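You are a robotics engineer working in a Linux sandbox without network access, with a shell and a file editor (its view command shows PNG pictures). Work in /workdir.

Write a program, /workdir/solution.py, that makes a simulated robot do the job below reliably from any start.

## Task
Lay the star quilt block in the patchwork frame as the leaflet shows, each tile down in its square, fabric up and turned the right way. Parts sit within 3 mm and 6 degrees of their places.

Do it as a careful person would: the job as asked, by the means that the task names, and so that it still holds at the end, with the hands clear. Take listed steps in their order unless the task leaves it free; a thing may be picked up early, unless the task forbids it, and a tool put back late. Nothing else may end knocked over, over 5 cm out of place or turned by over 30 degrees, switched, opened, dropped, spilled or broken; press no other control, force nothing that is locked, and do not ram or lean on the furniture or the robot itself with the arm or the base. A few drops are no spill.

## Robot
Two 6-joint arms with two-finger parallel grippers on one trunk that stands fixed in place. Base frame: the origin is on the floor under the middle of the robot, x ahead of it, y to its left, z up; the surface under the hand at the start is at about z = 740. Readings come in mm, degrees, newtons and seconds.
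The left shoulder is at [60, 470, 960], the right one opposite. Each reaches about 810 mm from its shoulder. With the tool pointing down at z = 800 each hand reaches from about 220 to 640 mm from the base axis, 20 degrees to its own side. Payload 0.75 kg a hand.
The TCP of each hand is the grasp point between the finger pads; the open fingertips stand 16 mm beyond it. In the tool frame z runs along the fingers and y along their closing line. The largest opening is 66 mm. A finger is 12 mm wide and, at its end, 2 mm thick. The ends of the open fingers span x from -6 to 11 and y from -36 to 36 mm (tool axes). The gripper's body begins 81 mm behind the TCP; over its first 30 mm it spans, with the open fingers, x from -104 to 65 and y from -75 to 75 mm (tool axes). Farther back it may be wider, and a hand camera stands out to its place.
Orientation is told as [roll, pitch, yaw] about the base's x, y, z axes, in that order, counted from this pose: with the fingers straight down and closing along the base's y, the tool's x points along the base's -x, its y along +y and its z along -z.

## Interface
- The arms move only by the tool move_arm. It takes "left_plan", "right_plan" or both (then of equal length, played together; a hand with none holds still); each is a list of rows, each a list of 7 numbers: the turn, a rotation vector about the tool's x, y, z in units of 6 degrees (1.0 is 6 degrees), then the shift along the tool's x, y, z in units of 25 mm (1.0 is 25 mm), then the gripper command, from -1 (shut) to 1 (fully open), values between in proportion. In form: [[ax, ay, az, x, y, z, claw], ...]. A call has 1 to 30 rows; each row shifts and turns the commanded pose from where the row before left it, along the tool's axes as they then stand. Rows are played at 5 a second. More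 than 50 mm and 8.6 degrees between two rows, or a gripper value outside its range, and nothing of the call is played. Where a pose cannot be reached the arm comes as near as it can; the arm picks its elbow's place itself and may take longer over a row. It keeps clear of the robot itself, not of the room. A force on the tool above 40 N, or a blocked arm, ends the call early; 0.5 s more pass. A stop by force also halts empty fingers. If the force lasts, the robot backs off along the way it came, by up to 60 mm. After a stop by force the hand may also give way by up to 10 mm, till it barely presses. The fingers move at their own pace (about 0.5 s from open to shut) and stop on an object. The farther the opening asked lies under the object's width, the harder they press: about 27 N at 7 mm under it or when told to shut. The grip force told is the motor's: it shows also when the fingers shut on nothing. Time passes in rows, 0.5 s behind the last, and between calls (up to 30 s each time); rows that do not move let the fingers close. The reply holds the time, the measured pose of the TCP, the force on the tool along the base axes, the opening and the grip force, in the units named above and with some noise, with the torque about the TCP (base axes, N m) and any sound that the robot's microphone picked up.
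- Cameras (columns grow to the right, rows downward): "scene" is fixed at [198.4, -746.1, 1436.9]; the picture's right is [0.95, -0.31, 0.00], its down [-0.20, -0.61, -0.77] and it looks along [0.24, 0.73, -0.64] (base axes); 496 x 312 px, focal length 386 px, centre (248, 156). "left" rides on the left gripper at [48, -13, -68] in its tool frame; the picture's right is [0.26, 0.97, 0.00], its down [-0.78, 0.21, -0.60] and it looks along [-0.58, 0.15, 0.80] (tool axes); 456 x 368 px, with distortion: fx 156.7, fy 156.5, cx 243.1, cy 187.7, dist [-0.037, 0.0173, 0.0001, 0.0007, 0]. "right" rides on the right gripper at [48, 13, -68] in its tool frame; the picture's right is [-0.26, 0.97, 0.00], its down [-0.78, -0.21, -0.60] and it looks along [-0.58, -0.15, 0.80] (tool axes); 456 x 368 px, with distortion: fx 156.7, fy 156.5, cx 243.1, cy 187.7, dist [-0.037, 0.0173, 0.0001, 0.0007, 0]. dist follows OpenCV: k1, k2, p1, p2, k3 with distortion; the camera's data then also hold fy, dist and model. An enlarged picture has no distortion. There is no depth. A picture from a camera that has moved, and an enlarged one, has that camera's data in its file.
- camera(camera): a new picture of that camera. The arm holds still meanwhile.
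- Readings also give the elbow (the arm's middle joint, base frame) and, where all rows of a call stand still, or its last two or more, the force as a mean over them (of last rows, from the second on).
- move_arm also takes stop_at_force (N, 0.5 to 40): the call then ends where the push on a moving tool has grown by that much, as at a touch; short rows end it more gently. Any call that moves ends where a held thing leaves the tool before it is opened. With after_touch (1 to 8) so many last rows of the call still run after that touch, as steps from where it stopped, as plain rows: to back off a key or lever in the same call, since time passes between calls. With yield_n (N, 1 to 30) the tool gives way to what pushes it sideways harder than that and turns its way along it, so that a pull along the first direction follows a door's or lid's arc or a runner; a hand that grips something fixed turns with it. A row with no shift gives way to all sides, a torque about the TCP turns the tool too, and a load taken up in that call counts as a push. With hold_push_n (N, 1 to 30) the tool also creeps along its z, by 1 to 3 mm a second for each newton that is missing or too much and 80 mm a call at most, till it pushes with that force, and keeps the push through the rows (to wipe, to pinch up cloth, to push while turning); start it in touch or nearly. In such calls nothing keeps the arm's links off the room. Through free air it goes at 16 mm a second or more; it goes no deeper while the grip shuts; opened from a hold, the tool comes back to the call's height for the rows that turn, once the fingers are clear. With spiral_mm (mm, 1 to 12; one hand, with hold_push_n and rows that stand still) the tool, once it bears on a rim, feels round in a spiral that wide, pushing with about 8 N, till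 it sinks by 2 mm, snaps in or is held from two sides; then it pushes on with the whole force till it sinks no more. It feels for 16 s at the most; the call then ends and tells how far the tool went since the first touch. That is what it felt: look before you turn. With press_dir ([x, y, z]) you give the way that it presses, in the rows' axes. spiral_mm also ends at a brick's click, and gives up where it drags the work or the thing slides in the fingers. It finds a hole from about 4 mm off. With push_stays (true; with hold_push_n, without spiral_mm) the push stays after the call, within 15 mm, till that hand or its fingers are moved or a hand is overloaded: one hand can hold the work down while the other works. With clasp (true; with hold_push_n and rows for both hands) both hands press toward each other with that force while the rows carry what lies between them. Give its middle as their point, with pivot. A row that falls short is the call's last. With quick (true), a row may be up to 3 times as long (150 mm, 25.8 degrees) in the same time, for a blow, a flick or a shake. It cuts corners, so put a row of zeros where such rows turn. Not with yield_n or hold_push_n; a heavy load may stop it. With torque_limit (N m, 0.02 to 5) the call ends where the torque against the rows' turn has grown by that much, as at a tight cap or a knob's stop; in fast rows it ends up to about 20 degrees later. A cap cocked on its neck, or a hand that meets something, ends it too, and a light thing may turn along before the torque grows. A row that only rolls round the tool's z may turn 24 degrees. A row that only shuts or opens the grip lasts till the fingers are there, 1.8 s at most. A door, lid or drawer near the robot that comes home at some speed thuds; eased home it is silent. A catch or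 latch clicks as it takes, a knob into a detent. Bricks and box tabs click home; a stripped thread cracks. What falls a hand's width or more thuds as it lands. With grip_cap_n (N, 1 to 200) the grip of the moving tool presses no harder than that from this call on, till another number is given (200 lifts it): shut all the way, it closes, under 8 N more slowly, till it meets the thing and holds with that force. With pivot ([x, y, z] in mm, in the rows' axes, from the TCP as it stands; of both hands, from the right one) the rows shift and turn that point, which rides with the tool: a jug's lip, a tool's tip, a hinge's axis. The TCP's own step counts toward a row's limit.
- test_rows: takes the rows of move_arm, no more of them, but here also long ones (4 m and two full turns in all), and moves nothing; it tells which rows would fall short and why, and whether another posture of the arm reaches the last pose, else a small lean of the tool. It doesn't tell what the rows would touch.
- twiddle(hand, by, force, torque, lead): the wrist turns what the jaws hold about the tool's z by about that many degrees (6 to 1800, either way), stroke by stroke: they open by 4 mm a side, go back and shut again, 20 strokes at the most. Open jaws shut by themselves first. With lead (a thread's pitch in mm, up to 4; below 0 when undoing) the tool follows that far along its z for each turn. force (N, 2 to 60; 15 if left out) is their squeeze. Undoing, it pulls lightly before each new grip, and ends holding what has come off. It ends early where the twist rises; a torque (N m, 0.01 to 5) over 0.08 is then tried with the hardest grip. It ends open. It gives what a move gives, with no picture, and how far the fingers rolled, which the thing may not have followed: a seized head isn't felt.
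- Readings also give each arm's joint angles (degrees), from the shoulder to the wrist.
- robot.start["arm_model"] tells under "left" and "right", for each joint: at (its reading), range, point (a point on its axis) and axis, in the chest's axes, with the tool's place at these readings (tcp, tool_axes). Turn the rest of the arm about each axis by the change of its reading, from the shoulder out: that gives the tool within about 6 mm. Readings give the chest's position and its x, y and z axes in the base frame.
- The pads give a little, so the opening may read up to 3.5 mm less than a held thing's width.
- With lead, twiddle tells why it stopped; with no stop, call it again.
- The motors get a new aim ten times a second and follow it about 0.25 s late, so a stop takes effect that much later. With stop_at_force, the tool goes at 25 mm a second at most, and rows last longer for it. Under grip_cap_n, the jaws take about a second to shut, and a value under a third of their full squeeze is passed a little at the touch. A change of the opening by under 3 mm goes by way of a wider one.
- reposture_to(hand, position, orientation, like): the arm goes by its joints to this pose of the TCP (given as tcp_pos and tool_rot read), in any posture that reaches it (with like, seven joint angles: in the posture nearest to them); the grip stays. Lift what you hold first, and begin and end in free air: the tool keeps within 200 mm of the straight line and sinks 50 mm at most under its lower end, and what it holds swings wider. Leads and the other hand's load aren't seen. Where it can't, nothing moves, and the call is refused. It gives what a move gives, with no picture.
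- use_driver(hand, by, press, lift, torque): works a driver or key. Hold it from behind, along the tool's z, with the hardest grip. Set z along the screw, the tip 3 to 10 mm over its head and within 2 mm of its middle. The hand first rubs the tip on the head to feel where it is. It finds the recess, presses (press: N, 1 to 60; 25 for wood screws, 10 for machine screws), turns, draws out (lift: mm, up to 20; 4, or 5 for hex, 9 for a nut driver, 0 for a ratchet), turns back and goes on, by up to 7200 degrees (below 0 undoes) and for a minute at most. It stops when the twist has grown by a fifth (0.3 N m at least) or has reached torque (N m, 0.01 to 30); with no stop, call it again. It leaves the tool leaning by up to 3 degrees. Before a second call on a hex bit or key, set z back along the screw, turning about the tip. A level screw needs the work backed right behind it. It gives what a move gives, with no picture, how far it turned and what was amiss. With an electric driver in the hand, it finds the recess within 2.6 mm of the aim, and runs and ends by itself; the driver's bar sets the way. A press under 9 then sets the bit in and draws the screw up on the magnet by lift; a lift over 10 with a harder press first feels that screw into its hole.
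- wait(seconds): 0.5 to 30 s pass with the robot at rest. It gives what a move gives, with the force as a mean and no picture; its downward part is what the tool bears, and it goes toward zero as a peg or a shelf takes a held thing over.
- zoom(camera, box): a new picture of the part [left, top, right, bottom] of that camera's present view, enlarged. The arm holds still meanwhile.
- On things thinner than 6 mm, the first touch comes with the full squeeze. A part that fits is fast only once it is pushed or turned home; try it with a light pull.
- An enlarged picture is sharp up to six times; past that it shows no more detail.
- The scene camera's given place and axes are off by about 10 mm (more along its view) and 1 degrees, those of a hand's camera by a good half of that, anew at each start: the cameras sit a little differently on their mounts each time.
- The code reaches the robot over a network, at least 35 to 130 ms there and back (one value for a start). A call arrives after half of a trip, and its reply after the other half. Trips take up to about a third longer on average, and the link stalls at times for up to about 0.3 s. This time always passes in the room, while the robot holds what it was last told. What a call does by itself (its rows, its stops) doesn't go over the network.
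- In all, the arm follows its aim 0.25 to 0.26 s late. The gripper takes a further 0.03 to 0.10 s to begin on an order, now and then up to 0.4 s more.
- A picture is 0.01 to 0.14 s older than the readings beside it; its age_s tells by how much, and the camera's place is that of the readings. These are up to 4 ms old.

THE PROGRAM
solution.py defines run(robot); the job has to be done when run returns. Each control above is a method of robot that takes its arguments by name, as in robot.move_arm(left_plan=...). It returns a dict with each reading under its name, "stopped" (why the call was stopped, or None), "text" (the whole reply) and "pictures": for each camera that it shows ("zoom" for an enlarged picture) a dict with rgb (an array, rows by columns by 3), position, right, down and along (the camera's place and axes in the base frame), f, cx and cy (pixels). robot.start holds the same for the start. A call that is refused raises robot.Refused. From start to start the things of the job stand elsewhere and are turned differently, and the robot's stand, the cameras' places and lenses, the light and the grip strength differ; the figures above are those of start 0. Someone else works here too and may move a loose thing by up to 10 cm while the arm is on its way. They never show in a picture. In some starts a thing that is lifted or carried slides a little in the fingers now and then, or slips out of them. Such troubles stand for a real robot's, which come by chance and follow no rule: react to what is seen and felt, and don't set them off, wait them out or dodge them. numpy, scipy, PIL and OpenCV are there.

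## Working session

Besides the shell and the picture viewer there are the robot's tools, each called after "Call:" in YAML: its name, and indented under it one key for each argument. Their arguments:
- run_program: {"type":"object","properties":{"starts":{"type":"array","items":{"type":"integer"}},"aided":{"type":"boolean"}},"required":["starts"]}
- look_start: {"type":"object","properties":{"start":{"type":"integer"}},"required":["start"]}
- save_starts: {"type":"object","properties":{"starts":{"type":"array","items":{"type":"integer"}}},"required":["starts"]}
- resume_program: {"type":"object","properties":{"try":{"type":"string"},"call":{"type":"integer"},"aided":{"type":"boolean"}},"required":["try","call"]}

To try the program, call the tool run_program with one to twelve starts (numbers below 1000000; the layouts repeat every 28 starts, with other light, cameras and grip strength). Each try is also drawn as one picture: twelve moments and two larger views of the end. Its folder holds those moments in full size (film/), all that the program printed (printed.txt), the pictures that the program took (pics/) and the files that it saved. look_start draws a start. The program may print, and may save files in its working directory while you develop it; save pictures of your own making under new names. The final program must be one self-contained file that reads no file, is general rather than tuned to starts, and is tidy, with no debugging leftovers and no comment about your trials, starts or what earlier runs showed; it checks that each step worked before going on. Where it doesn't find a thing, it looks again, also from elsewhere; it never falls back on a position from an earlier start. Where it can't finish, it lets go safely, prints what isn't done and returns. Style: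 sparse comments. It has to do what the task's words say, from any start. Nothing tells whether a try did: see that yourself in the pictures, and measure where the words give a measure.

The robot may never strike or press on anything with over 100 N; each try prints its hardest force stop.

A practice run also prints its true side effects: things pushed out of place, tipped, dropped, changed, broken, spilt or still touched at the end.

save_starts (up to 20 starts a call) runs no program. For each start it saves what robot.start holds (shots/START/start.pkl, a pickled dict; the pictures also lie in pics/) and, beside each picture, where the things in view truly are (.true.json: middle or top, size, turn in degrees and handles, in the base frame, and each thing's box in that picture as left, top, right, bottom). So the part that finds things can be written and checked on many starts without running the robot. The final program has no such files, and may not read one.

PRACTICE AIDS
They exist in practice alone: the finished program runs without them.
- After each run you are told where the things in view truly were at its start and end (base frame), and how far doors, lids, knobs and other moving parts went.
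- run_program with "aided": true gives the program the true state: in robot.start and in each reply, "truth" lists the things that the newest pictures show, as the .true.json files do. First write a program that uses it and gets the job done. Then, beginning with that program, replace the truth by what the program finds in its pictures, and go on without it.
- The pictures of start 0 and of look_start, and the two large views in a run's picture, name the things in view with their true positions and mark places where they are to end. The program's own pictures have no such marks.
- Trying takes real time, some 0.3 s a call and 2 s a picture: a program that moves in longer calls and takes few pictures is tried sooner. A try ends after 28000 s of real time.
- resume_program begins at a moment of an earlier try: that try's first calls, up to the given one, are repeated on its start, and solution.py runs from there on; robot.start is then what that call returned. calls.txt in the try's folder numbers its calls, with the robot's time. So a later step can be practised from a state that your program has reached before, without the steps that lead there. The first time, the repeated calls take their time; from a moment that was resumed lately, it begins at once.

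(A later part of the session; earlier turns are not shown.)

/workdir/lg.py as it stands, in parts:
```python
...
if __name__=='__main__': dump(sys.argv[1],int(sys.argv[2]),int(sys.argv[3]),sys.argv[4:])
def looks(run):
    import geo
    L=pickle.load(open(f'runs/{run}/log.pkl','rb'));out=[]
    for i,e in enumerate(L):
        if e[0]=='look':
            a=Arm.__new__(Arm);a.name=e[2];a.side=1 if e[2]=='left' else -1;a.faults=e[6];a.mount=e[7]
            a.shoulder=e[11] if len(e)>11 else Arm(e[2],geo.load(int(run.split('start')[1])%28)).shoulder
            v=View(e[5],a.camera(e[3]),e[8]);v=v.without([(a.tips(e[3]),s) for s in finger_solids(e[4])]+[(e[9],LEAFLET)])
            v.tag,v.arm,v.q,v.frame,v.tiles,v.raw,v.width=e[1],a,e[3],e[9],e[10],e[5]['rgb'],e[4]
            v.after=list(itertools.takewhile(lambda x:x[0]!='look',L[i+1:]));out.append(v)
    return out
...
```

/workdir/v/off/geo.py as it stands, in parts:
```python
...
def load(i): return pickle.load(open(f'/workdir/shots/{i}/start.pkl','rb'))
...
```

```bash
cd /workdir && cat > d4.py <<'E'
import pickle,sys,numpy as np
np.set_printoptions(precision=1,suppress=True,linewidth=200)
run,pat,back,fwd=sys.argv[1],sys.argv[2],int(sys.argv[3]),int(sys.argv[4]);which=int(sys.argv[5]) if len(sys.argv)>5 else 0
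L=[e for e in pickle.load(open(f'runs/{run}/log.pkl','rb')) if e[0] in('note','say','look','miss')]
i=[k for k,e in enumerate(L) if e[0]=='say' and pat in e[1]][which];n=sum(e[0]=='look' for e in L[:max(i-back,0)])-1
for e in L[max(i-back,0):i+fwd]:
    if e[0]=='note': print('  %.0f'%e[2],e[1][0],e[3],e[4]-e[3],e[5],e[6],(e[8] or '')[:18])
    elif e[0]=='look': n+=1;print('LOOK',n,e[1])
    elif e[0]=='miss': print('     miss',e[1],e[2])
    else: print(e[1][:110],'...'+e[1][-30:] if len(e[1])>140 else '')
E
python3 d4.py 020_start51 STOP 26 14; echo; python3 d4.py 020_start42 STOP 32 5
```

```text
  748 l [ -30.9   65.    37.5  -13.    72.1 -116. ] [-0.1 -0.7 -0.5 -0.4 -0.2 -0.2] 57.7 [-5.3, 2.6, -0.3] 
  750 l [ -30.9   61.8   36.1  -12.9   76.8 -117.5] [-0.1 -2.4 -1.   0.1  0.5 -0.3] 57.7 [0.8, -1.3, -3.4] 
LOOK 62 frame_view
  752 l [ -24.8   39.7   82.3  -32.7   43.5 -107.8] [-0.1 -2.2 -0.1 -0.2  0.  -0.4] 57.7 [8.7, -3.4, -3.0] 
LOOK 63 frame_view
  seat 4 [-0.  -0.2  0.3 -0.3  0.1 -0.2] up -0.1 1.00 2 turn 0.0 
  758 l [ -4.8 -19.  129.3   1.5  69.7  -5.3] [ 0.1 -1.  -0.1  0.   0.5  0.2] 57.7 [4.5, 0.4, -0.1] 
  763 r [10.6 47.  73.9 40.  57.7 75.2] [ 0.1 -0.2 -1.2  0.4 -0.1  0.1] 57.8 [-6.7, -1.6, 2.2] 
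  764 r [10.6 49.1 73.4 40.9 56.6 73.7] [-0.  -0.2 -1.1  0.4 -0.1 -0.5] 57.8 [-7.9, -0.9, 2.5] 
LOOK 64 pick
  767 r [10.6 50.  73.5 41.7 55.4 72.1] [-0.2 -0.2 -0.3  0.2  0.2 -0.2] 57.8 [1.9, -0.2, 1.5] 
     miss 0 [-0.2  0.8 -0.  -3.5 -2.2 -3.3]
  768 r [10.6 50.  73.8 41.  56.1 72.6] [-0.3 -0.2 -0.5  0.2  0.4  0.1] 57.8 [-3.3, -0.4, 1.3] 
     miss 1 [ 0.3 -0.3 -0.4  1.7 -0.1 -0.7]
  770 r [10.5 51.9 73.4 41.8 55.1 71.5] [-0.3 -0.4 -0.7  0.6 -0.5 -0.4] 57.8 [-8.8, -1.8, 2.8] 
     miss 0 [ 0.  -0.5 -0.2  1.4  0.1 -1.3]
  772 r [10.4 52.  73.3 42.3 54.4 71.2] [-0.2 -0.4 -0.7  0.2  0.2 -0.1] 46.9 [1.1, 0.0, 1.9] 
pick right 2 [ 568.6 -260.2] 0.0 36.0 0.0 [ 0.5 -0.   0.1  0.8 -1.4 -1. ] w 46.9 True 
  773 r [10.4 46.9 73.7 40.5 58.2 74.6] [-0.1 -2.  -0.2  0.  -0.   0.2] 46.9 [10.7, 1.6, -4.6] 
  780 r [ 45.   61.8  44.5 -36.1  83.  -67.1] [ -1.2  -1.1   0.2   3.  -37.4 -54.4] 46.9 [11.0, 11.4, -4.3] 
  783 r [  44.2   61.    45.8  -33.6   46.  -120.7] [-0.4 -0.4 -1.1  0.5 -0.4 -0.8] 46.9 [-9.3, -8.1, 1.8] 
  785 r [  43.8   62.1   45.6  -33.4   45.1 -120.6] [-0.2 -0.3 -1.  -0.1 -0.3 -0.3] 46.9 [-9.7, -7.9, 2.7] 
LOOK 65 lay
put back 
  788 r [  43.8   60.9   44.4  -32.3   47.  -122.5] [-0.2 -2.6 -0.  -0.3 -0.5  0.2] 46.9 [9.4, 9.8, -4.0] 
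  794 r [ 34.8  65.9  28.   -3.3 115.2  -2. ] [-24.5 -19.6  45.1  43.1 -56.2  77.6] 46.9 [4.5, 3.6, 1.8] stopped in row 30 
STOP stopped in row 30 (right hand): the force on the tool passed its limit at 40 N (the readings are from aft ...ne [ 463.6 -214.4  827.5] 46.9
  796 r [ 34.8  65.9  28.9  -3.4 114.5  -1.9] [-24.5 -19.6  44.1  43.1 -55.6  77.6] 57.6 [-3.8, -1.8, -1.5] 
  797 r [ 34.8  62.5  21.4  -3.6 114.9  -2.6] [-24.5 -16.2  51.6  43.3 -56.   78.2] 57.6 [-0.8, -1.2, 0.9] stopped in row 5 (
STOP stopped in row 5 (right hand): the force on the tool passed its limit at 40 N (the readings are from afte ...ne [ 487.6 -200.   879.4] 57.6
  798 r [ 34.8  62.6  21.3  -3.5 115.1  -2.6] [-24.5 -16.3  51.7  43.2 -56.2  78.2] 57.6 [-4.1, -3.6, -1.6] 
  800 r [ 34.8  61.9  20.   -3.6 114.4  -2.8] [-24.5 -15.6  53.   43.3 -55.4  78.4] 57.6 [-2.5, -1.8, -0.3] stopped in row 2 (
STOP stopped in row 2 (right hand): the force on the tool passed its limit at 40 N (the readings are from afte ...ne [ 493.2 -196.6  889.1] 57.6
  801 r [ 34.8  60.7  24.2  -3.6 112.5  -2.6] [-24.5 -14.4  48.8  43.3 -53.5  78.2] 57.6 [14.3, 9.4, 1.4] 
  802 r [ 34.8  63.4  16.4  -3.6 116.5  -3. ] [-24.4 -17.1  56.6  43.3 -57.5  78.6] 57.6 [-15.2, -11.2, -5.8] stopped in row 3 (
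STOP stopped in row 3 (right hand): the force on the tool passed its limit at 40 N (the readings are from afte ...ne [ 493.5 -196.2  892. ] 57.6
  804 r [ 34.8  61.8  20.8  -3.6 114.4  -3. ] [-24.4 -15.5  52.2  43.3 -55.5  78.7] 57.6 [7.0, 3.7, -2.1] 
  804 r [ 34.8  62.6  20.2  -3.6 114.3  -3. ] [-24.5 -16.3  52.8  43.3 -55.3  78.6] 57.6 [12.1, 6.7, -1.3] stopped in row 2 (
STOP stopped in row 2 (right hand): the force on the tool passed its limit at 40 N (the readings are from afte ...ne [ 492.4 -197.1  881.6] 57.6
  806 r [ 34.8  61.8  20.3  -3.6 114.3  -3. ] [-24.5 -15.5  52.7  43.3 -55.4  78.6] 57.6 [-6.1, -3.6, -2.1] 

     miss 0 [-0.7  0.  -0.2  2.6 -1.6  2.3]
  955 l [-56.5  39.9  92.5  52.1  31.3  81.4] [ 0.2 -0.5 -0.6  0.7 -0.1 -0.4] 47.0 [-3.6, 5.2, 2.7] 
     miss 1 [ 0.1 -0.1  0.4 -0.3 -0.   2.3]
  957 l [-56.5  41.2  92.2  53.6  31.   79.7] [-0.1 -0.4 -0.6  0.8 -0.  -0.8] 47.0 [-3.3, 4.2, 2.7] 
     miss 0 [-0.2 -0.   0.2 -1.  -0.9 -0.4]
  958 l [-56.5  41.2  92.2  53.5  30.9  79.4] [-0.2 -0.4 -0.6  0.6  0.1 -0.7] 47.0 [-3.2, 4.0, 1.7] 
     miss 1 [ 0.2 -0.1 -0.1 -1.  -0.4 -0.3]
  960 l [-56.8  41.2  92.2  53.8  30.9  78.8] [-0.1 -0.4 -0.5  0.2  0.4 -0.1] 47.0 [-1.8, 3.6, 2.5] 
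     miss 2 [ 0.3 -0.  -0.1  0.5  1.3 -0.2]
  961 l [-56.8  41.4  92.1  53.7  31.2  79. ] [ 0.1 -0.6 -0.4  0.3  0.3  0.2] 47.0 [-2.3, 4.6, 2.3] 
     miss 3 [-0.1 -0.1 -0.2  0.5  0.1  0.8]
LOOK 77 lay
  lay 1 tip 8 [-0.1  0.9 -0.4  0.6  0.3  0.9] 
  964 l [-56.8  41.4  92.2  53.7  31.5  79.2] [ 0.1 -0.6 -0.5  0.4  0.  -0. ] 57.8 [-0.4, 0.8, 1.9] 
  966 l [-56.8  35.7  92.1  46.7  34.9  87.3] [ 0.1 -2.  -0.5  0.6  0.3 -0.3] 57.8 [-0.2, -0.5, -4.2] 
LOOK 78 frame_view
  969 l [-64.7  54.   54.5  31.7  77.1  76.6] [-0.1 -0.7 -0.1  0.3 -0.1 -0.4] 57.8 [-5.3, 10.9, 0.1] 
LOOK 79 frame_view
  seat 12 [-0.1  0.4 -0.3  0.4 -0.5 -0.1] up 0.2 0.96 2 turn 0.0 
  976 l [ -5.9 -19.6 129.8   1.4  69.3  -6.1] [ 0.7 -0.5 -0.2 -0.1  0.   0.6] 57.8 [5.1, -0.7, -0.6] 
  982 r [  25.4   16.2  120.    -2.5   41.9 -157. ] [ 0.2 -0.4 -0.2 -0.2 -0.2  0. ] 58.0 [-2.9, -1.8, 1.6] 
  984 r [  25.4   19.1  120.9   -2.4   39.1 -156.8] [ 0.2 -0.4  0.5 -0.2 -0.3  0.4] 58.0 [0.9, 0.0, 3.3] 
LOOK 80 pick
  986 r [  25.8   20.4  121.6   -2.5   37.4 -156.8] [ 0.1 -0.4  0.5 -0.2 -0.4  0.1] 58.0 [0.0, -0.1, 1.8] 
     miss 0 [ 0.1 -0.2  0.1  0.9  0.1  0.8]
  988 r [  25.9   22.2  121.8   -2.8   35.3 -156.3] [-0.1  0.2  0.5  0.  -0.9 -0.5] 58.3 [-2.2, -1.1, 13.2] 
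     miss 0 [ 0.2 -0.   0.3  0.3  0.2 -3.8]
  990 r [  25.8   22.2  121.8   -2.9   35.1 -156.1] [-0.1  0.6  0.6  0.2 -1.4 -1. ] 58.5 [-6.5, -2.0, 23.4] 
     miss 1 [ 0.2  0.2  0.4 -0.6  0.2 -3.6]
  991 r [  25.9   22.3  121.8   -3.    34.6 -156. ] [ 0.1  1.1  0.7  0.3 -1.4 -1.4] 58.6 [-7.0, -3.7, 30.5] 
     miss 2 [ 0.1  0.6  0.3 -2.  -0.4 -3.3]
  992 r [  25.8   22.1  121.8   -2.8   34.5 -156.1] [ 0.2  1.7  0.8  0.1 -1.4 -1.6] 57.7 [-0.5, 1.3, 6.2] stopped in row 3 (
STOP stopped in row 3 (right hand): the force on the tool passed its limit at 41 N (the readings are from afte ...ne [ 379.9 -328.2  758.4] 57.7
  993 r [  25.8   22.1  121.8   -2.8   34.5 -156.1] [ 0.2  1.7  0.8  0.1 -1.5 -1.6] 57.7 [1.7, 1.0, 5.6] 
  995 r [  25.8   14.1  120.7   -2.5   44.6 -156.5] [  0.2   9.7   1.9  -0.2 -11.5  -1.1] 57.7 [0.5, 0.5, -4.4] 
  996 r [  25.8   14.3  120.6   -2.6   44.6 -156.5] [  0.2   9.5   1.9  -0.2 -11.6  -1.1] 57.7 [1.1, -0.3, 2.5] 
  1003 r [ 25.2  16.7 119.   -2.   42.5  22.2] [-0.1 -0.3 -0.5 -0.2  0.1  0.7] 57.7 [-0.1, -0.7, 1.5] 
```

```bash
cd /workdir && sed -i 's/^def looks(run):/def looks(run):/' lg.py && python3 lg.py 020_start42 80 81 look measure print dots | cut -c1-150; python3 - <<'E'
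import pickle,numpy as np
from solution import *
np.set_printoptions(precision=1,suppress=True,linewidth=200)
Q=[]
for s in (36,37,42,45,47,49,51,53):
    L=pickle.load(open(f'runs/020_start{s}/log.pkl','rb'));n=-1
    for i,e in enumerate(L):
        if e[0]=='look': n+=1;j=i;lk=e
        if e[0]=='note': Q.append((e[3][2],np.linalg.norm(e[6]),e[6][2]))
        if e[0]=='say' and 'put back' in e[1]:
            print(s,n,lk[1],[round(x[4],2) for x in L[j:i] if x[0]=='hold'][:40],[x[1] for x in L[j:i] if x[0]=='say'][:1],sum(x[0]=='note' for x in L[j:i]))
Q=np.array(Q)
for a,b in ((0,25),(25,30),(30,33),(33,36),(36,40),(40,50),(50,70),(70,180)):
    m=(Q[:,0]>=a)&(Q[:,0]<b)
    if m.any(): print(a,b,m.sum(),np.percentile(Q[m,1],(50,90,100)),'z',np.percentile(Q[m,2],(1,50,90,99)))
E
```

```text
LOOK 80 pick right [  25.4   19.1  120.9   -2.4   39.1 -156.8] 58.0
   meas 2 [ 377.1 -328.9  764.2] [-1.   1.1  0.7 -1.9  1.8  1.4] 0.50 0.50 n1 d97
   dots [0.019999999552965164, -0.029999999329447746, -0.07000000029802322, 0.05999999865889549]
   print [ 2.1 -2.9  0.1  1.  -0.8  0.8] 0.07
   print [ 1.3  0.1  1.  -3.6 -0.  -5.2] 0.30
LOOK 81 pick right [ 25.3  19.4 119.9  -2.9  39.8  23.2] 57.7
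   meas 2 [ 377.5 -327.4  764.2] [ 0.   0.   0.8  0.5  1.4 -0. ] 0.25 0.53 n1 d97
   dots [-0.05999999865889549, -0.05000000074505806, 0.18000000715255737, 0.07000000029802322]
   print [-0.8 -2.  -0.6 -3.2  0.3 -5.9] 0.26
   print [-0.6 -1.5  0.4 -3.6 -1.  -6. ] 0.26
   meas 2 [ 379.3 -337.4  757.1] [-0.   0.   3.2  0.2 -0.5 -1.9] 0.98 0.84 n1 d103
   dots [0.8500000238418579, 0.009999999776482582, -0.2800000011920929, -0.03999999910593033]
   print [-0.2  0.1 -0.1  0.3 -0.1  0. ] 0.95
37 63 lay [np.float32(0.97)] ['  lay 6 tip 0 [ 0.4 -0.2  0.1 -0.   2.9 -0.1]'] 6
37 86 lay [np.float32(0.7), np.float32(0.7), np.float32(-0.24), np.float32(-0.13), np.float32(-0.12), np.float32(0.7), np.float32(0.25), np.float32(0.26), np.float32(0.17), np.float32(-0.03), np.float32(0.7), np.float32(0.69), np.float32(0.28), np.float32(-0.01), np.float32(-0.06), np.float32(-0.06), np.float32(0.16), np.float32(0.24), np.float32(0.2), np.float32(0.08), np.float32(0.69), np.float32(0.02), np.float32(0.09), np.float32(0.2), np.float32(0.28), np.float32(0.7), np.float32(0.26), np.float32(-0.04), np.float32(-0.11), np.float32(0.02)] [] 0
42 64 lay [np.float32(0.65), np.float32(0.65), np.float32(-0.02), np.float32(0.25), np.float32(0.33), np.float32(0.65), np.float32(-0.1), np.float32(0.27), np.float32(-0.02), np.float32(0.33), np.float32(0.66), np.float32(0.66), np.float32(0.64), np.float32(0.17), np.float32(0.33), np.float32(0.16), np.float32(0.03), np.float32(-0.08), np.float32(0.14), np.float32(0.21), np.float32(0.63), np.float32(0.16), np.float32(0.16), np.float32(-0.07), np.float32(0.31), np.float32(0.23), np.float32(0.11), np.float32(0.19), np.float32(0.09), np.float32(-0.08)] [] 0
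45 92 lay [np.float32(0.97)] ['frame not seen 62 0.3'] 0
47 66 lay [np.float32(0.7), np.float32(0.7), np.float32(-0.1), np.float32(0.21), np.float32(-0.01), np.float32(0.7), np.float32(0.04), np.float32(0.05), np.float32(0.07), np.float32(0.11), np.float32(0.7), np.float32(0.7), np.float32(0.4), np.float32(-0.02), np.float32(0.11), np.float32(0.03), np.float32(0.04), np.float32(0.04), np.float32(0.09), np.float32(0.16), np.float32(0.68), np.float32(-0.11), np.float32(-0.0), np.float32(0.15), np.float32(0.31), np.float32(0.66), np.float32(0.04), np.float32(0.08), np.float32(-0.03), np.float32(0.15)] [] 0
47 74 lay [np.float32(0.7), np.float32(0.7), np.float32(-0.03), np.float32(0.06), np.float32(0.08), np.float32(0.7), np.float32(0.05), np.float32(0.06), np.float32(0.32), np.float32(0.31), np.float32(0.7), np.float32(0.7), np.float32(0.69), np.float32(0.04), np.float32(0.02), np.float32(0.1), np.float32(0.06), np.float32(0.05), np.float32(0.35), np.float32(0.23), np.float32(0.69), np.float32(0.02), np.float32(-0.03), np.float32(0.16), np.float32(0.69), np.float32(0.69), np.float32(0.0), np.float32(-0.02), np.float32(0.27), np.float32(0.28)] [] 0
51 65 lay [np.float32(0.66), np.float32(0.66), np.float32(0.12), np.float32(0.22), np.float32(0.15), np.float32(0.49), np.float32(0.09), np.float32(0.08), np.float32(0.09), np.float32(0.18), np.float32(0.66), np.float32(0.58), np.float32(0.15), np.float32(0.19), np.float32(-0.08), np.float32(0.13), np.float32(-0.08), np.float32(0.07), np.float32(0.2), np.float32(0.01), np.float32(0.63), np.float32(-0.02), np.float32(0.17), np.float32(0.22), np.float32(0.02), np.float32(0.25), np.float32(0.13), np.float32(0.08), np.float32(0.0), np.float32(0.04)] [] 0
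51 85 lay [np.float32(0.66), np.float32(0.66), np.float32(0.17), np.float32(0.27), np.float32(0.38), np.float32(0.25), np.float32(0.03), np.float32(0.15), np.float32(-0.04), np.float32(0.37), np.float32(0.67), np.float32(0.67), np.float32(0.62), np.float32(0.24), np.float32(0.38), np.float32(0.29), np.float32(0.15), np.float32(-0.05), np.float32(0.25), np.float32(0.01), np.float32(0.65), np.float32(0.13), np.float32(0.21), np.float32(0.08), np.float32(0.28), np.float32(0.33), np.float32(0.16), np.float32(0.23), np.float32(0.14), np.float32(0.02)] [] 0
0 25 41 [11.7 15.5 25.5] z [-9.7 -1.1  0.9  1.5]
25 30 21 [13.7 17.7 19.1] z [-2.7 -1.1  1.6  2.7]
30 33 56 [13.7 18.6 19.6] z [-4.8 -1.1  0.8  1.8]
33 36 185 [ 9.7 16.3 19.7] z [-4.9  0.1  1.9  4.4]
36 40 351 [ 8.7 15.8 23.8] z [-5.   0.1  2.4  8.2]
40 50 960 [ 7.8 14.6 18.9] z [-5.1  0.6  2.7  6.3]
50 70 928 [ 6.1 12.8 17.6] z [-4.9  0.8  2.7  4.8]
70 180 1130 [ 5.2 10.  31.5] z [-5.2  1.2  2.9  4.2]
```

```bash
cd /workdir && ls && cat build.sh && wc -l s*.py && cat s0_dbg.py s1_arm.py
```

```text
a1.py
a2.py
a3.py
a4.py
a5.py
a6.py
a7.py
b1.py
b2.py
b3.py
b4.py
b5.py
b6.py
b7.py
b8.py
build.sh
c1.py
c10.py
c11.py
c2.py
c3.py
c4.py
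c5.py
c6.py
c7.py
c8.py
c9.py
cal.pkl
cal2.pkl
cal3.pkl
d1.py
d2.py
d3.py
d4.py
e1.py
e2.py
e3.py
e4.py
e5.py
e6.py
e7.py
e8.py
fing.pkl
geo.py
lg.py
mont.py
o1.txt
o2.txt
p1.py
pics
runs
s0_dbg.py
s1_arm.py
s2_see.py
s3_things.py
s4_plan.py
s5_hand.py
s6_job.py
shots
show.py
solution.py
start0
sub.py
v
vis0.py
xlib.py
#!/bin/bash
cd /workdir
if [ "$1" = final ]; then cat s1_arm.py s2_see.py s3_things.py s4_plan.py s5_hand.py s6_job.py | grep -v '#DBG$' > solution.py
else cat s0_dbg.py s1_arm.py s2_see.py s3_things.py s4_plan.py s5_hand.py s6_job.py $1 > solution.py; fi
python3 -c "import solution"
    11 s0_dbg.py
   178 s1_arm.py
    95 s2_see.py
   251 s3_things.py
   254 s4_plan.py
   144 s5_hand.py
   518 s6_job.py
    15 show.py
  1451 solution.py
     2 sub.py
  2919 total
import pickle  #DBG
LOG = []  #DBG
TEST = None  #DBG
def say(*a):  #DBG
    import numpy  #DBG
    with numpy.printoptions(precision=1, suppress=True, linewidth=200):  #DBG
        s = " ".join("%.1f" % x if isinstance(x, float) else str(x) for x in a)  #DBG
    LOG.append(("say", s)); open("say.txt", "a").write(s + "\n")  #DBG
def dbg(Job, robot):  #DBG
    try: Job(robot).work()  #DBG
    finally: pickle.dump(LOG, open("log.pkl", "wb"))  #DBG
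"""Lays the star quilt block in the patchwork frame. Lengths are in mm, angles in degrees."""
import copy
import itertools

import cv2
import numpy as np
from scipy.optimize import linear_sum_assignment
from scipy.spatial.transform import Rotation

X, Y, Z = np.eye(3)


def pose(turn=(0, 0, 0), at=(0, 0, 0)):
    T = np.eye(4)
    T[:3, :3] = Rotation.from_rotvec(turn, degrees=True).as_matrix()
    T[:3, 3] = at
    return T


def about(axis, angle):
    a = np.radians(angle)
    i, j = (axis + 1) % 3, (axis + 2) % 3
    T = np.tile(np.eye(4), np.shape(a) + (1, 1))
    T[..., i, i] = T[..., j, j] = np.cos(a)
    T[..., j, i], T[..., i, j] = np.sin(a), -np.sin(a)
    return T


def shift(x=0, y=0, z=0):
    at = np.stack(np.broadcast_arrays(x, y, z), -1)
    T = np.tile(np.eye(4), at.shape[:-1] + (1, 1))
    T[..., :3, 3] = at
    return T


def inv(T):
    out = T.copy()
    out[..., :3, :3] = np.swapaxes(T[..., :3, :3], -1, -2)
    out[..., :3, 3:] = -out[..., :3, :3] @ T[..., :3, 3:]
    return out


def apply(T, points):
    return np.asarray(points, float) @ np.swapaxes(T[..., :3, :3], -1, -2) + T[..., None, :3, 3]


def gap(A, B):
    """Turn and shift that lead from pose A to pose B, in A's axes."""
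    D = inv(A) @ B
    return np.concatenate([Rotation.from_matrix(D[..., :3, :3]).as_rotvec(degrees=True), D[..., :3, 3]], -1)


def distance(A, B):
    return np.linalg.norm(A[:3, 3] - B[:3, 3])


def heading(T):
    return np.degrees(np.arctan2(T[..., 1, 0] - T[..., 0, 1], T[..., 0, 0] + T[..., 1, 1]))


def slope(T):
    return np.degrees(np.arccos(np.clip(T[..., 2, 2], -1, 1)))


def level(T, z):
    return pose(Z * heading(T), (T[0, 3], T[1, 3], z))


def wrap(angle, period=360):
    return (angle + period / 2) % period - period / 2


def grid(*axes):
    return np.array(list(itertools.product(*axes)), float)


# ---------------------------------------------------------------- arms

UPPER, FORE, WRIST = 305.9, 300.0, 199.7
TIPS = shift(3.6, 0, 16.6)
UPRIGHT, STRAIGHT = 78.78, 11.2
DOWN = about(1, 180.0)
LOWEST = np.array([-170, -100, STRAIGHT + 14, -120, 14, -172])
HIGHEST = np.array([170, 69.3, 165, 120, 122, 172])
# Spread of the faults: joint zeros, sag, links, shoulder tilt and place, camera turn and place.
SPREAD = np.array([3] * 6 + [1.5] * 4 + [3] * 6 + [1] * 2 + [8] * 3 + [1] * 3 + [8] * 3, float)


class Arm:
    """One arm's kinematics: as its motors read it, and as it truly stands."""

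    def __init__(self, name, start):
        self.name = name
        self.side = 1 if name == "left" else -1
        self.shoulder = np.array(start["arm_model"][name]["point"][1]) + start["chest position"]
        self.mount = inv(self.reading(start)) @ camera_pose(start["pictures"][name])
        self.faults = np.zeros(len(SPREAD))

    def reading(self, reply):
        turn = Rotation.from_euler("xyz", reply[self.name + "_tool_rot"], degrees=True)
        return pose(turn.as_rotvec(degrees=True), reply[self.name + "_tcp_pos"]) @ DOWN

    def chain(self, q, e=np.zeros(len(SPREAD))):
        q = np.moveaxis(q + e[:6], -1, 0)
        links = [pose((*e[16:18], 0), self.shoulder + e[18:21]) @ about(2, q[0]),
                 shift(e[10], e[11]) @ about(1, q[1] - UPRIGHT),
                 shift(UPPER + e[12]) @ about(1, q[2] - STRAIGHT),
                 shift(FORE + e[13], 0, e[14]) @ about(0, q[3]),
                 about(1, q[4]),
                 shift(0, e[15]) @ about(0, q[5]),
                 shift(WRIST) @ about(1, 90.0)]
        return list(itertools.accumulate(links, np.matmul))

    def tool(self, q):
        return self.chain(q)[-1]

    def joints(self, T):
        w = T[..., :3, 3] - WRIST * T[..., :3, 2] - self.shoulder
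        out, far = np.hypot(w[..., 0], w[..., 1]), np.linalg.norm(w, axis=-1)
        upper = np.arctan2(w[..., 2], out) + np.arccos(
            np.clip((UPPER ** 2 + far ** 2 - FORE ** 2) / (2 * UPPER * far), -1, 1))
        fore = np.arctan2(w[..., 2] - UPPER * np.sin(upper), out - UPPER * np.cos(upper))
        swing, upper, fore = np.degrees([np.arctan2(w[..., 1], w[..., 0]), upper, fore])
        M = about(1, fore) @ about(2, -swing) @ T @ about(1, -90.0)
        wrist = np.degrees([np.arctan2(M[..., 1, 0], -M[..., 2, 0]), np.arccos(np.clip(M[..., 0, 0], -1, 1)),
                            np.arctan2(M[..., 0, 1], M[..., 0, 2])])
        return np.stack([swing, UPRIGHT - upper, STRAIGHT + upper - fore, *wrist], -1)

    def tips(self, q, faults=None):
        """True pose of the point between the fingertips at these joint readings."""
        e = self.faults if faults is None else faults
        links = self.chain(q)
        at = [T[..., :3, 3] for T in links]
        masses = [(0.8, (at[1] + at[2]) / 2), (0.7, (at[2] + at[3]) / 2), (0.9, 0.6 * at[3] + 0.4 * at[6])]
        sag = np.zeros(np.shape(q))
        for j, axis, first in ((1, 1, 0), (2, 1, 1), (3, 0, 2), (4, 1, 2)):
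            moment = np.cross(Z, sum(m * (p - at[j]) for m, p in masses[first:]))
            sag[..., j] = e[5 + j] * (moment * links[j][..., :3, axis]).sum(-1) / 300
        return self.chain(q + sag, e)[-1] @ TIPS

    def camera(self, q, faults=None):
        e = self.faults if faults is None else faults
        return self.tips(q, e) @ inv(TIPS) @ self.mount @ pose(e[21:24], e[24:27])

    def solve(self, T, rounds=6):
        """Joint readings at which the fingertips truly stand at T."""
        q = self.joints(T @ inv(TIPS))
        for _ in range(rounds):
            q = self.joints(T @ inv(self.tips(q)) @ self.tool(q))
        return q


def finger_section(width, behind):
    """Corners of the +y finger at these distances behind its tip, in the fingertips' axes."""
    b = np.asarray(behind, float)
    inner, outer = width / 2 + 0 * b, width / 2 + 1.8 + 0.37 * b
    return np.concatenate([np.stack(p, -1) for p in (
        (-5 - 0.17 * b, inner, -b), (5 + 0.38 * b, inner, -b),
        (5 + 0.23 * b, outer, -b), (-5 - 0.17 * b, outer, -b))])


def finger_solids(width):
    parts = finger_section(width, (0, 45)), grid((-26, 20), (width / 2, width / 2 + 24), (-45, -70))
    root = grid((-36, 5), (width / 2 - 3, width / 2 + 24), (-62, -85))
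    return [part * (1, s, 1) for part in (np.vstack(parts), root) for s in (1, -1)]


def leeway(q):
    return np.minimum(q - LOWEST, HIGHEST - q).min(-1)


def camera_pose(picture):
    U, _, V = np.linalg.svd(np.array([picture["right"], picture["down"], picture["along"]]).T)
    T = shift(*picture["position"])
    T[:3, :3] = U @ V
    return T
```

```bash
cd /workdir && cat s2_see.py s3_things.py
```

```text
# ---------------------------------------------------------------- pictures

class View:
    """A hand camera's picture and the pose it was taken from."""

    def __init__(self, picture, T, white):
        self.rgb = cv2.GaussianBlur(np.float32(picture["rgb"]), (0, 0), 0.6)
        self.focal = np.array([picture["f"], picture.get("fy", picture["f"])])
        self.centre = np.array([picture["cx"], picture["cy"]]) - 0.5
        self.dist = picture.get("dist", np.zeros(5))
        self.T, self.white = T, white
        self.free = np.zeros(self.rgb.shape[:2], np.uint8)
        self.free[2:-2, 2:-2] = 1

    def project(self, T, points):
        Q = apply(inv(self.T) @ T, points)
        xy = Q[..., :2] / np.maximum(Q[..., 2:], np.linalg.norm(Q[..., :2], axis=-1, keepdims=True) / 4 + 1e-6)
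        x, y = xy[..., 0], xy[..., 1]
        k1, k2, p1, p2, k3 = self.dist
        r = x * x + y * y
        bend = 1 + r * (k1 + r * (k2 + r * k3))
        return np.stack([x * bend + 2 * p1 * x * y + p2 * (r + 2 * x * x),
                         y * bend + p1 * (r + 2 * y * y) + 2 * p2 * x * y], -1) * self.focal + self.centre

    def without(self, solids):
        """The same view, less what these convex solids (pose, corners) hide."""
        view = copy.copy(self)
        view.free = self.free.copy()
        for T, corners in solids:
            points = (corners + np.linspace(0, 1, 6)[:, None, None, None] * (corners[:, None] - corners)).reshape(-1, 3)
            local = apply(inv(self.T) @ T, points)
            points = points[local[:, 2] > 0.2 * np.linalg.norm(local, axis=1)]
            if len(points):
                hull = cv2.convexHull(np.int32(np.round(self.project(T, points))))
                cv2.fillConvexPoly(view.free, hull, 0)
                cv2.polylines(view.free, [hull], True, 0, 3)
        return view


def sample(image, uv):
    uv = np.float32(uv)
    flat = uv.reshape(-1, uv.shape[-2], 2)
    return cv2.remap(image, flat[..., 0], flat[..., 1], cv2.INTER_LINEAR).reshape(uv.shape[:-1] + image.shape[2:])


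def crossings(view, T, points, along):
    """Where these points of edges lie in the picture, and the way across each edge there."""
    uv = view.project(T, points)
    tangent = view.project(T, points + along / 2) - uv
    return uv, tangent[:, ::-1] * (1, -1) / (np.linalg.norm(tangent, axis=1, keepdims=True) + 1e-9)


def trace(view, T, edges, reach, shade):
    """Seeks each model edge point across its edge, where the shade falls most steeply."""
    points, along, outward = edges
    uv, normal = crossings(view, T, points, along)
    scale = 2 * (normal * (view.project(T, points + outward / 2) - uv)).sum(1)
    normal *= np.sign(scale)[:, None]
    span = np.clip(reach * abs(scale), 2.0, 40)
    k = np.linspace(-1, 1, 31)
    line = uv[:, None] + (span[:, None] * k)[..., None] * normal[:, None]
    half = np.maximum(span / 15, 0.7)[:, None, None] * normal[:, None]
    fall = shade(sample(view.rgb, line - half)) - shade(sample(view.rgb, line + half))
    fall *= (sample(view.free, line - 3 * half) > 0) & (sample(view.free, line + 3 * half) > 0)
    i, j = np.arange(len(points)), 1 + np.argmax((fall * (1 - 0.3 * k * k))[:, 1:-1], 1)
    before, peak, after = fall[i, j - 1], fall[i, j], fall[i, j + 1]
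    off = (k[j] + np.clip((before - after) / (2 * (before - 2 * peak + after) - 1e-6), -1, 1) / 15) * span
    seen = (sample(view.free, uv) > 0) & (abs(scale) > 0.15)
    good = seen & (peak > 8) & (np.minimum(before, after) > 0) & (peak >= np.maximum(before, after))
    return (points[good], (uv + off[:, None] * normal)[good], normal[good], span[good]), seen.sum()


class Fit:
    """Moves a model from its guessed pose till its edges lie on those in the pictures."""

    def __init__(self, views, guess, spread, find, reaches):
        self.T = guess
        prior = np.diag(1 / np.square(spread, dtype=float))
        nudges = np.array([np.eye(4)] + [pose(d[:3], d[3:]) for d in np.eye(6) / 100])
        for reach in reaches:
            found, seen = zip(*(find(view, self.T, reach) for view in views))
            span = np.concatenate([f[3] for f in found])
            for _ in range(3):
                miss = np.hstack([((view.project(self.T @ nudges, points) - uv) * normal).sum(-1)
                                  for view, (points, uv, normal, _) in zip(views, found)])
                J, miss = (miss[1:] - miss[0]).T * 100, miss[0]
                weight = (10 / span ** 2) / (1 + (miss / (0.3 * span)) ** 2) ** 2
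                self.information = J.T @ (J * weight[:, None])
                d = np.linalg.solve(self.information + prior, prior @ gap(self.T, guess) - J.T @ (weight * miss))
                self.T = self.T @ pose(d[:3], d[3:])
        self.count = int((abs(miss) < 0.7).sum())
        self.share = self.count / max(sum(seen), 1)
        self.doubt = np.sqrt(np.diag(np.linalg.inv(self.information + prior)))


# ---------------------------------------------------------------- the things

PITCH, POCKET, CHAMFER, DEPTH, OUTER = 61.6, 24.8, 1.5, 4.5, 129.2
HALF, THICK = 24.0, 15.0
FRAME_TOP, MAT_TOP = 755.0, 743.0
MIDDLES = (np.arange(4) - 1.5) * PITCH
TILE_BOX = grid((-HALF, HALF), (-HALF, HALF), (0, -THICK))
# The room that the leaflet on its stand takes up, in the frame's axes.
LEAFLET = np.array([(x, y, z) for x, z in ((190, -15), (335, 320), (480, -15)) for y in (-215, 255)], float)

# Colours relative to the frame's rails.
YELLOW, RED, GREEN, BLACK, WHITE, RAIL, FLOOR, MAT = range(8)
TONES = np.float32([(.90, .70, .25), (.93, .50, .58), (.75, .95, .93), (.30, .30, .35),
                    (1.05, 1.08, 1.17), (1, 1, 1), (.88, .75, .57), (.33, .58, .50)])
NAMES = ("yellow and black", "red and white", "green")
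OTHER_HALF = ([BLACK], [WHITE, RAIL], [GREEN])


def colours(rgb):
    """How likely each pixel (relative to the rails) is to show each of the tones."""
    d = np.log(rgb + 0.04)[..., None, :] - np.log(TONES + 0.04)
    light = d.mean(-1)
    cost = ((d * d).sum(-1) - 3 * light ** 2) / 0.08 ** 2 + (light / 0.22) ** 2
    p = np.exp((cost.min(-1, keepdims=True) - cost) / 2)
    return p / p.sum(-1, keepdims=True)


def plan_view(views, T, half, step):
    """The tones on the plane of T, merged from these views, and where any view saw it."""
    xs, ys = (np.arange(-h, h + 1, step) for h in half)
    plane = np.stack(np.meshgrid(xs, ys, [0.0], indexing="ij"), -1)[:, :, 0]
    total, weights = 0, 1e-9
    for view in views:
        uv = view.project(T, plane)
        ray = (inv(T) @ view.T)[:3, 3] - plane
        detail = ray[..., 2] * (200 / np.linalg.norm(ray, axis=-1)) ** 3 / 200
        weight = np.float32(detail ** 2 * (sample(view.free, uv) > 0) * (detail > 0.06))[..., None]
        total, weights = total + weight * sample(view.rgb, uv) / view.white, weights + weight
    seen = weights > 1e-6
    return np.float32(colours(total / weights) * seen), seen[..., 0], plane


def frame_edges():
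    walls = [(m + s * POCKET, -s) for m in MIDDLES for s in (1, -1)] + [(OUTER, 1), (-OUTER, -1)]
    places = (MIDDLES[:, None] + np.linspace(-19, 19, 5)).ravel()
    return np.array([(across * at + along * t, along, across * s) for across, along in ((X, Y), (Y, X))
                     for at, s in walls for t in places]).transpose(1, 0, 2)


FRAME_EDGES = frame_edges()


def fit_frame(view, guess, spread, reaches, solids=(), marks=()):
    """Fits the frame by its edges that the solids don't hide, and by the prints (seat, print) of tiles in it."""
    rest = view.without(list(solids) + [(guess @ seat, TILE_BOX) for seat, _ in marks])
    view = view.without(solids)
    marks = [m for m in marks if face(view, guess @ m[0])[1].mean() > 0.5
             and (inv(guess @ m[0]) @ view.T)[2, 3] > 0.55 * distance(guess @ m[0], view.T)]

    def find(_, T, reach):
        points, along, outward = FRAME_EDGES
        facing = (((inv(T) @ view.T)[:3, 3] - points) * (outward + Z)).sum(1) > 0
        points = points - CHAMFER * np.where(facing[:, None], Z, outward)
        found, seen = trace(rest, T, (points, along, outward), reach, lambda rgb: rgb[..., 2])
        for seat, known in marks:
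            (points, uv, normal, span), count = follow(view, T @ seat, known, reach / 2)
            found = [np.concatenate(pair) for pair in zip(found, (apply(seat, points), uv, normal, 1.5 * span))]
            seen += count
        return found, seen

    return Fit([view], guess, spread, find, reaches)


def search_frame(view, guess, seated=()):
    """The rough pose of the frame, in which these tiles (kind, seat) lie, within some 15 cm of the guess."""
    t = np.arange(-180, 181, 3.0)
    plane = np.stack(np.meshgrid(t, t, [0.0], indexing="ij"), -1)[:, :, 0]
    off = abs(wrap(plane[..., :2], PITCH)).min(-1)
    inside = abs(plane).max(-1) < OUTER
    floor, rails = inside & (off > PITCH / 2 - POCKET), inside & (off < 6)
    pattern = np.zeros(off.shape + (len(TONES),), np.float32)
    for kind, seat in seated:
        local = apply(inv(seat), plane)[..., :2]
        floor &= abs(local).max(-1) > PITCH / 2
        pattern[(abs(local).max(-1) < HALF) & ((local.sum(-1) > 0) | (kind == GREEN)), kind] = 2
    pattern[..., FLOOR], pattern[..., MAT] = 2 * floor - 1, -0.5 * inside - 0.5 * rails
    pattern[..., RAIL] = pattern[..., WHITE] = rails - rails.mean()
    best = (-np.inf, guess)
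    for yaw, size in grid((-12, -6, 0, 6, 12), (0.9, 1, 1.1)):
        T = guess @ about(2, yaw)
        T[:3, 3] += (size - 1) * (T[:3, 3] - view.T[:3, 3])
        p, _, wide = plan_view([view], T, (345, 345), 3.0)
        _, score, _, (j, i) = cv2.minMaxLoc(cv2.matchTemplate(p[..., :4], pattern[..., :4], cv2.TM_CCORR)
                                            + cv2.matchTemplate(p[..., 4:], pattern[..., 4:], cv2.TM_CCORR))
        if score / size ** 2 > best[0]:
            best = (score / size ** 2, T @ shift(*wide[i + 60, j + 60]))
    return best[1]


def rail_colour(view, T):
    uv = view.project(T, grid((-PITCH, 0, PITCH), np.arange(-120, 121, 10), [0]))
    return np.median(sample(view.rgb, uv)[sample(view.free, uv) > 0], 0)


def calibrate(arms, sightings):
    """Fits both arms' faults and the frame's place to sightings (arm, joints, frame in camera, information)."""
    n = len(SPREAD)
    frames = np.array([arm.camera(q, 0 * SPREAD) @ seen for arm, q, seen, _ in sightings])
    x = np.r_[np.zeros(n * len(arms)), np.median(frames[:, :2, 3], 0), np.median(heading(frames))]
    prior = np.concatenate([1 / SPREAD ** 2] * len(arms) + [[0, 0, 0]])
    slack = np.diag([0.05 ** 2] * 3 + [0.3 ** 2] * 3)
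    for loose in (100, 30, 10, 10):
        H, b, misses = np.diag(prior + 1e-6), -prior * x, []
        for k, arm in enumerate(arms):
            own = [s for s in sightings if s[0] is arm]
            if not own:
                continue
            q, seen, information = (np.array([s[i] for s in own]) for i in (1, 2, 3))
            W = np.linalg.cholesky(np.linalg.inv(4 * np.linalg.inv(information) + slack)).transpose(0, 2, 1)
            used = np.r_[k * n:(k + 1) * n, -3:0]

            def miss(p):
                return (W @ gap(arm.camera(q, p[:n]) @ seen, pose(Z * p[-1], (p[-3], p[-2], FRAME_TOP)))[..., None])[..., 0]

            r = miss(x[used])
            J = np.stack([miss(x[used] + d) - r for d in np.eye(n + 3) / 100], -1) * 100
            size = np.linalg.norm(r, axis=1)
            weight = 1 / (1 + (size / loose) ** 2)
            H[np.ix_(used, used)] += np.einsum("s,sia,sib->ab", weight, J, J)
            b[used] -= np.einsum("s,sia,si->a", weight, J, r)
            misses += list(size)
        x = x + np.linalg.solve(H, b)
    for k, arm in enumerate(arms):
        arm.faults = x[k * n:(k + 1) * n]
    return pose(Z * x[-1], (x[-3], x[-2], FRAME_TOP)), np.array(misses)


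# A tile's axes lie in the middle of its fabric; its yellow or red half is toward +x +y.
FABRIC = grid(np.arange(-20, 21, 4), np.arange(-20, 21, 4), [0])
FIRST, SECOND = FABRIC.sum(1) > 4, FABRIC.sum(1) < -4
TILE_EDGES = np.array([(HALF * n + t * np.cross(Z, n), np.cross(Z, n), n)
                       for n in (X, Y, -X, -Y) for t in np.linspace(-19, 19, 12)]
                      + [(t * (X - Y), X - Y, -0.7 * (X + Y)) for t in np.linspace(-18, 18, 14)]).transpose(1, 0, 2)


def fit_tile(views, kind, guess, spread, reaches):
    def find(view, T, reach):
        points, _, outward = TILE_EDGES
        second = points.sum(1) < -1
        use = np.ones(len(points), bool)
        if kind == GREEN:
            use = abs(points).max(1) == HALF
        elif kind == YELLOW:
            use = ~second | ((((inv(T) @ view.T)[:3, 3] - points) * outward).sum(1) < 0)
        cloth = sample(view.rgb, view.project(T, FABRIC))
        tone = np.where(second[use, None], np.median(cloth[SECOND], 0), np.median(cloth[FIRST], 0))[:, None]
        return trace(view, T, TILE_EDGES[:, use], reach,
                     lambda rgb: -np.linalg.norm((rgb - tone) * (1, 0.5, 0.5), axis=-1))

    return Fit(views, guess, spread, find, reaches)


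def likeness(view, kind, T):
    """How well the picture shows such a tile at T (0 to 1), and the share of it that is in sight."""
    uv = view.project(T, FABRIC)
    free = sample(view.free, uv) > 0
    p = colours(sample(view.rgb, uv) / view.white)
    halves = p[FIRST & free, kind], p[SECOND & free][:, OTHER_HALF[kind]].sum(1)
    return min(h.sum() / (len(h) + 1) for h in halves), free.mean()


def spot_tiles(views, middle, half, height):
    """Rough (kind, pose) of the tiles that lie about this place and on this height."""
    T = shift(middle[0], middle[1], height + THICK + 1)
    p, _, plane = plan_view(views, T, np.add(half, 42), 2.0)
    t = np.arange(-42, 43, 2.0)
    patch = np.stack(np.meshgrid(t, t, [0.0], indexing="ij"), -1)[:, :, 0]
    found = []
    for kind in (YELLOW, RED, GREEN):
        maps = np.dstack([p[..., kind], p[..., OTHER_HALF[kind]].sum(-1)])
        yaws, scores = np.arange(0, 90 if kind == GREEN else 360, 10), []
        for yaw in yaws:
            local = apply(about(2, -yaw), patch)
            size, diagonal = abs(local).max(-1), local.sum(-1)
            first, second, ring = (m / m.sum() for m in (
                (size < HALF) & (diagonal > 0), (size < HALF) & (diagonal < 0), abs(size - HALF - 3.5) < 2.5))
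            spill = ring if kind == GREEN else ring + second / 2
            pattern = np.dstack([0.6 * first - spill, 0.4 * second - (kind == RED) * 0.1 * ring])
            scores.append(cv2.matchTemplate(maps, np.float32(pattern), cv2.TM_CCORR))
        score, which = np.max(scores, 0), np.argmax(scores, 0)
        peaks = (score > 0.48) & (score == cv2.dilate(score, np.ones((21, 21), np.uint8)))
        found += [(score[i, j], kind, T @ shift(*plane[i + 21, j + 21]) @ about(2, yaws[which[i, j]]))
                  for i, j in np.argwhere(peaks)]
    return [f[1:] for f in sorted(found, key=lambda f: -f[0])]


STEP = 0.6
FACE = np.stack(np.meshgrid(*[np.arange(-37, 38) * STEP] * 2, [0.0], indexing="ij"), -1)[:, :, 0]


def green_dots():
    """The green fabric's staggered rows of dots, which tell how that tile is turned."""
    across, along = np.moveaxis(2 * np.pi * (FACE[..., :2] - (1.26, 4.72)) / (6.33, 7.27), -1, 0)
    return np.float32(np.dstack([np.cos(across) + 2 * np.cos(across / 2) * np.cos(along)] * 3))


def face(view, T):
    """The fabric of a tile at T as seen from straight above, and where it is in sight."""
    uv = view.project(T, FACE)
    return np.log(sample(view.rgb, uv) + 20), np.float32(sample(view.free, uv) > 0)


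def detail(image, free, blur):
    fine, broad = (cv2.GaussianBlur(image * free[..., None], (0, 0), size / STEP)
                   / (cv2.GaussianBlur(free, (0, 0), size / STEP)[..., None] + 1e-6) for size in (blur, blur + 3))
    d = (fine - broad) * free[..., None]
    return d / (np.linalg.norm(d) + 1e-6)


def agreement(views, T, known):
    """How well the best of the views shows the known print at T (up to 1)."""
    return max((detail(known, free, 0.8) * detail(seen, free, 0.8)).sum() for seen, free in (face(v, T) for v in views))


def follow(view, T, known, blur):
    """Finds how far each patch of the known print lies off its place; the result is like that of trace."""
    seen, free = face(view, T)
    a, b = detail(known, free, blur), detail(seen, free, blur)
    slopes = np.stack(np.gradient(a + b, 2 * STEP, axis=(0, 1)), -1) * cv2.erode(free, None)[..., None, None]

    def patches(x):
        return x.reshape(5, 15, 5, 15, -1).sum((1, 3)).reshape((25,) + x.shape[2:])

    power = np.square(slopes).sum((2, 3))[..., None] + 1e-12
    points = np.repeat(patches(power * FACE) / patches(power), 2, 0)
    strength, ways = np.linalg.eigh(patches(np.einsum("ijca,ijcb->ijab", slopes, slopes)))
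    strength = np.maximum(strength, 1e-9)
    slid = np.einsum("pak,pa->pk", ways, patches(np.einsum("ijca,ijc->ija", slopes, a - b))) / strength
    ways = np.pad(ways.transpose(0, 2, 1).reshape(-1, 2), ((0, 0), (0, 1)))
    uv, normal = crossings(view, T, points + ways * np.clip(slid, -2 * blur, 2 * blur).reshape(-1, 1), np.cross(Z, ways))
    span = 1.6 * blur * np.sqrt(0.5 + (strength.sum() / 25 + 1e-6) / strength.ravel())
    good = span < 12 * blur
    return (points[good], uv[good], normal[good], span[good]), good.sum()


def fit_print(views, known, guess, spread, blurs=(2.4, 1.6, 1.1, 0.7, 0.7)):
    fit = Fit(views, guess, spread, lambda view, T, blur: follow(view, T, known, blur), blurs)
    fit.agreement = agreement(views, fit.T, known)
    return fit
```

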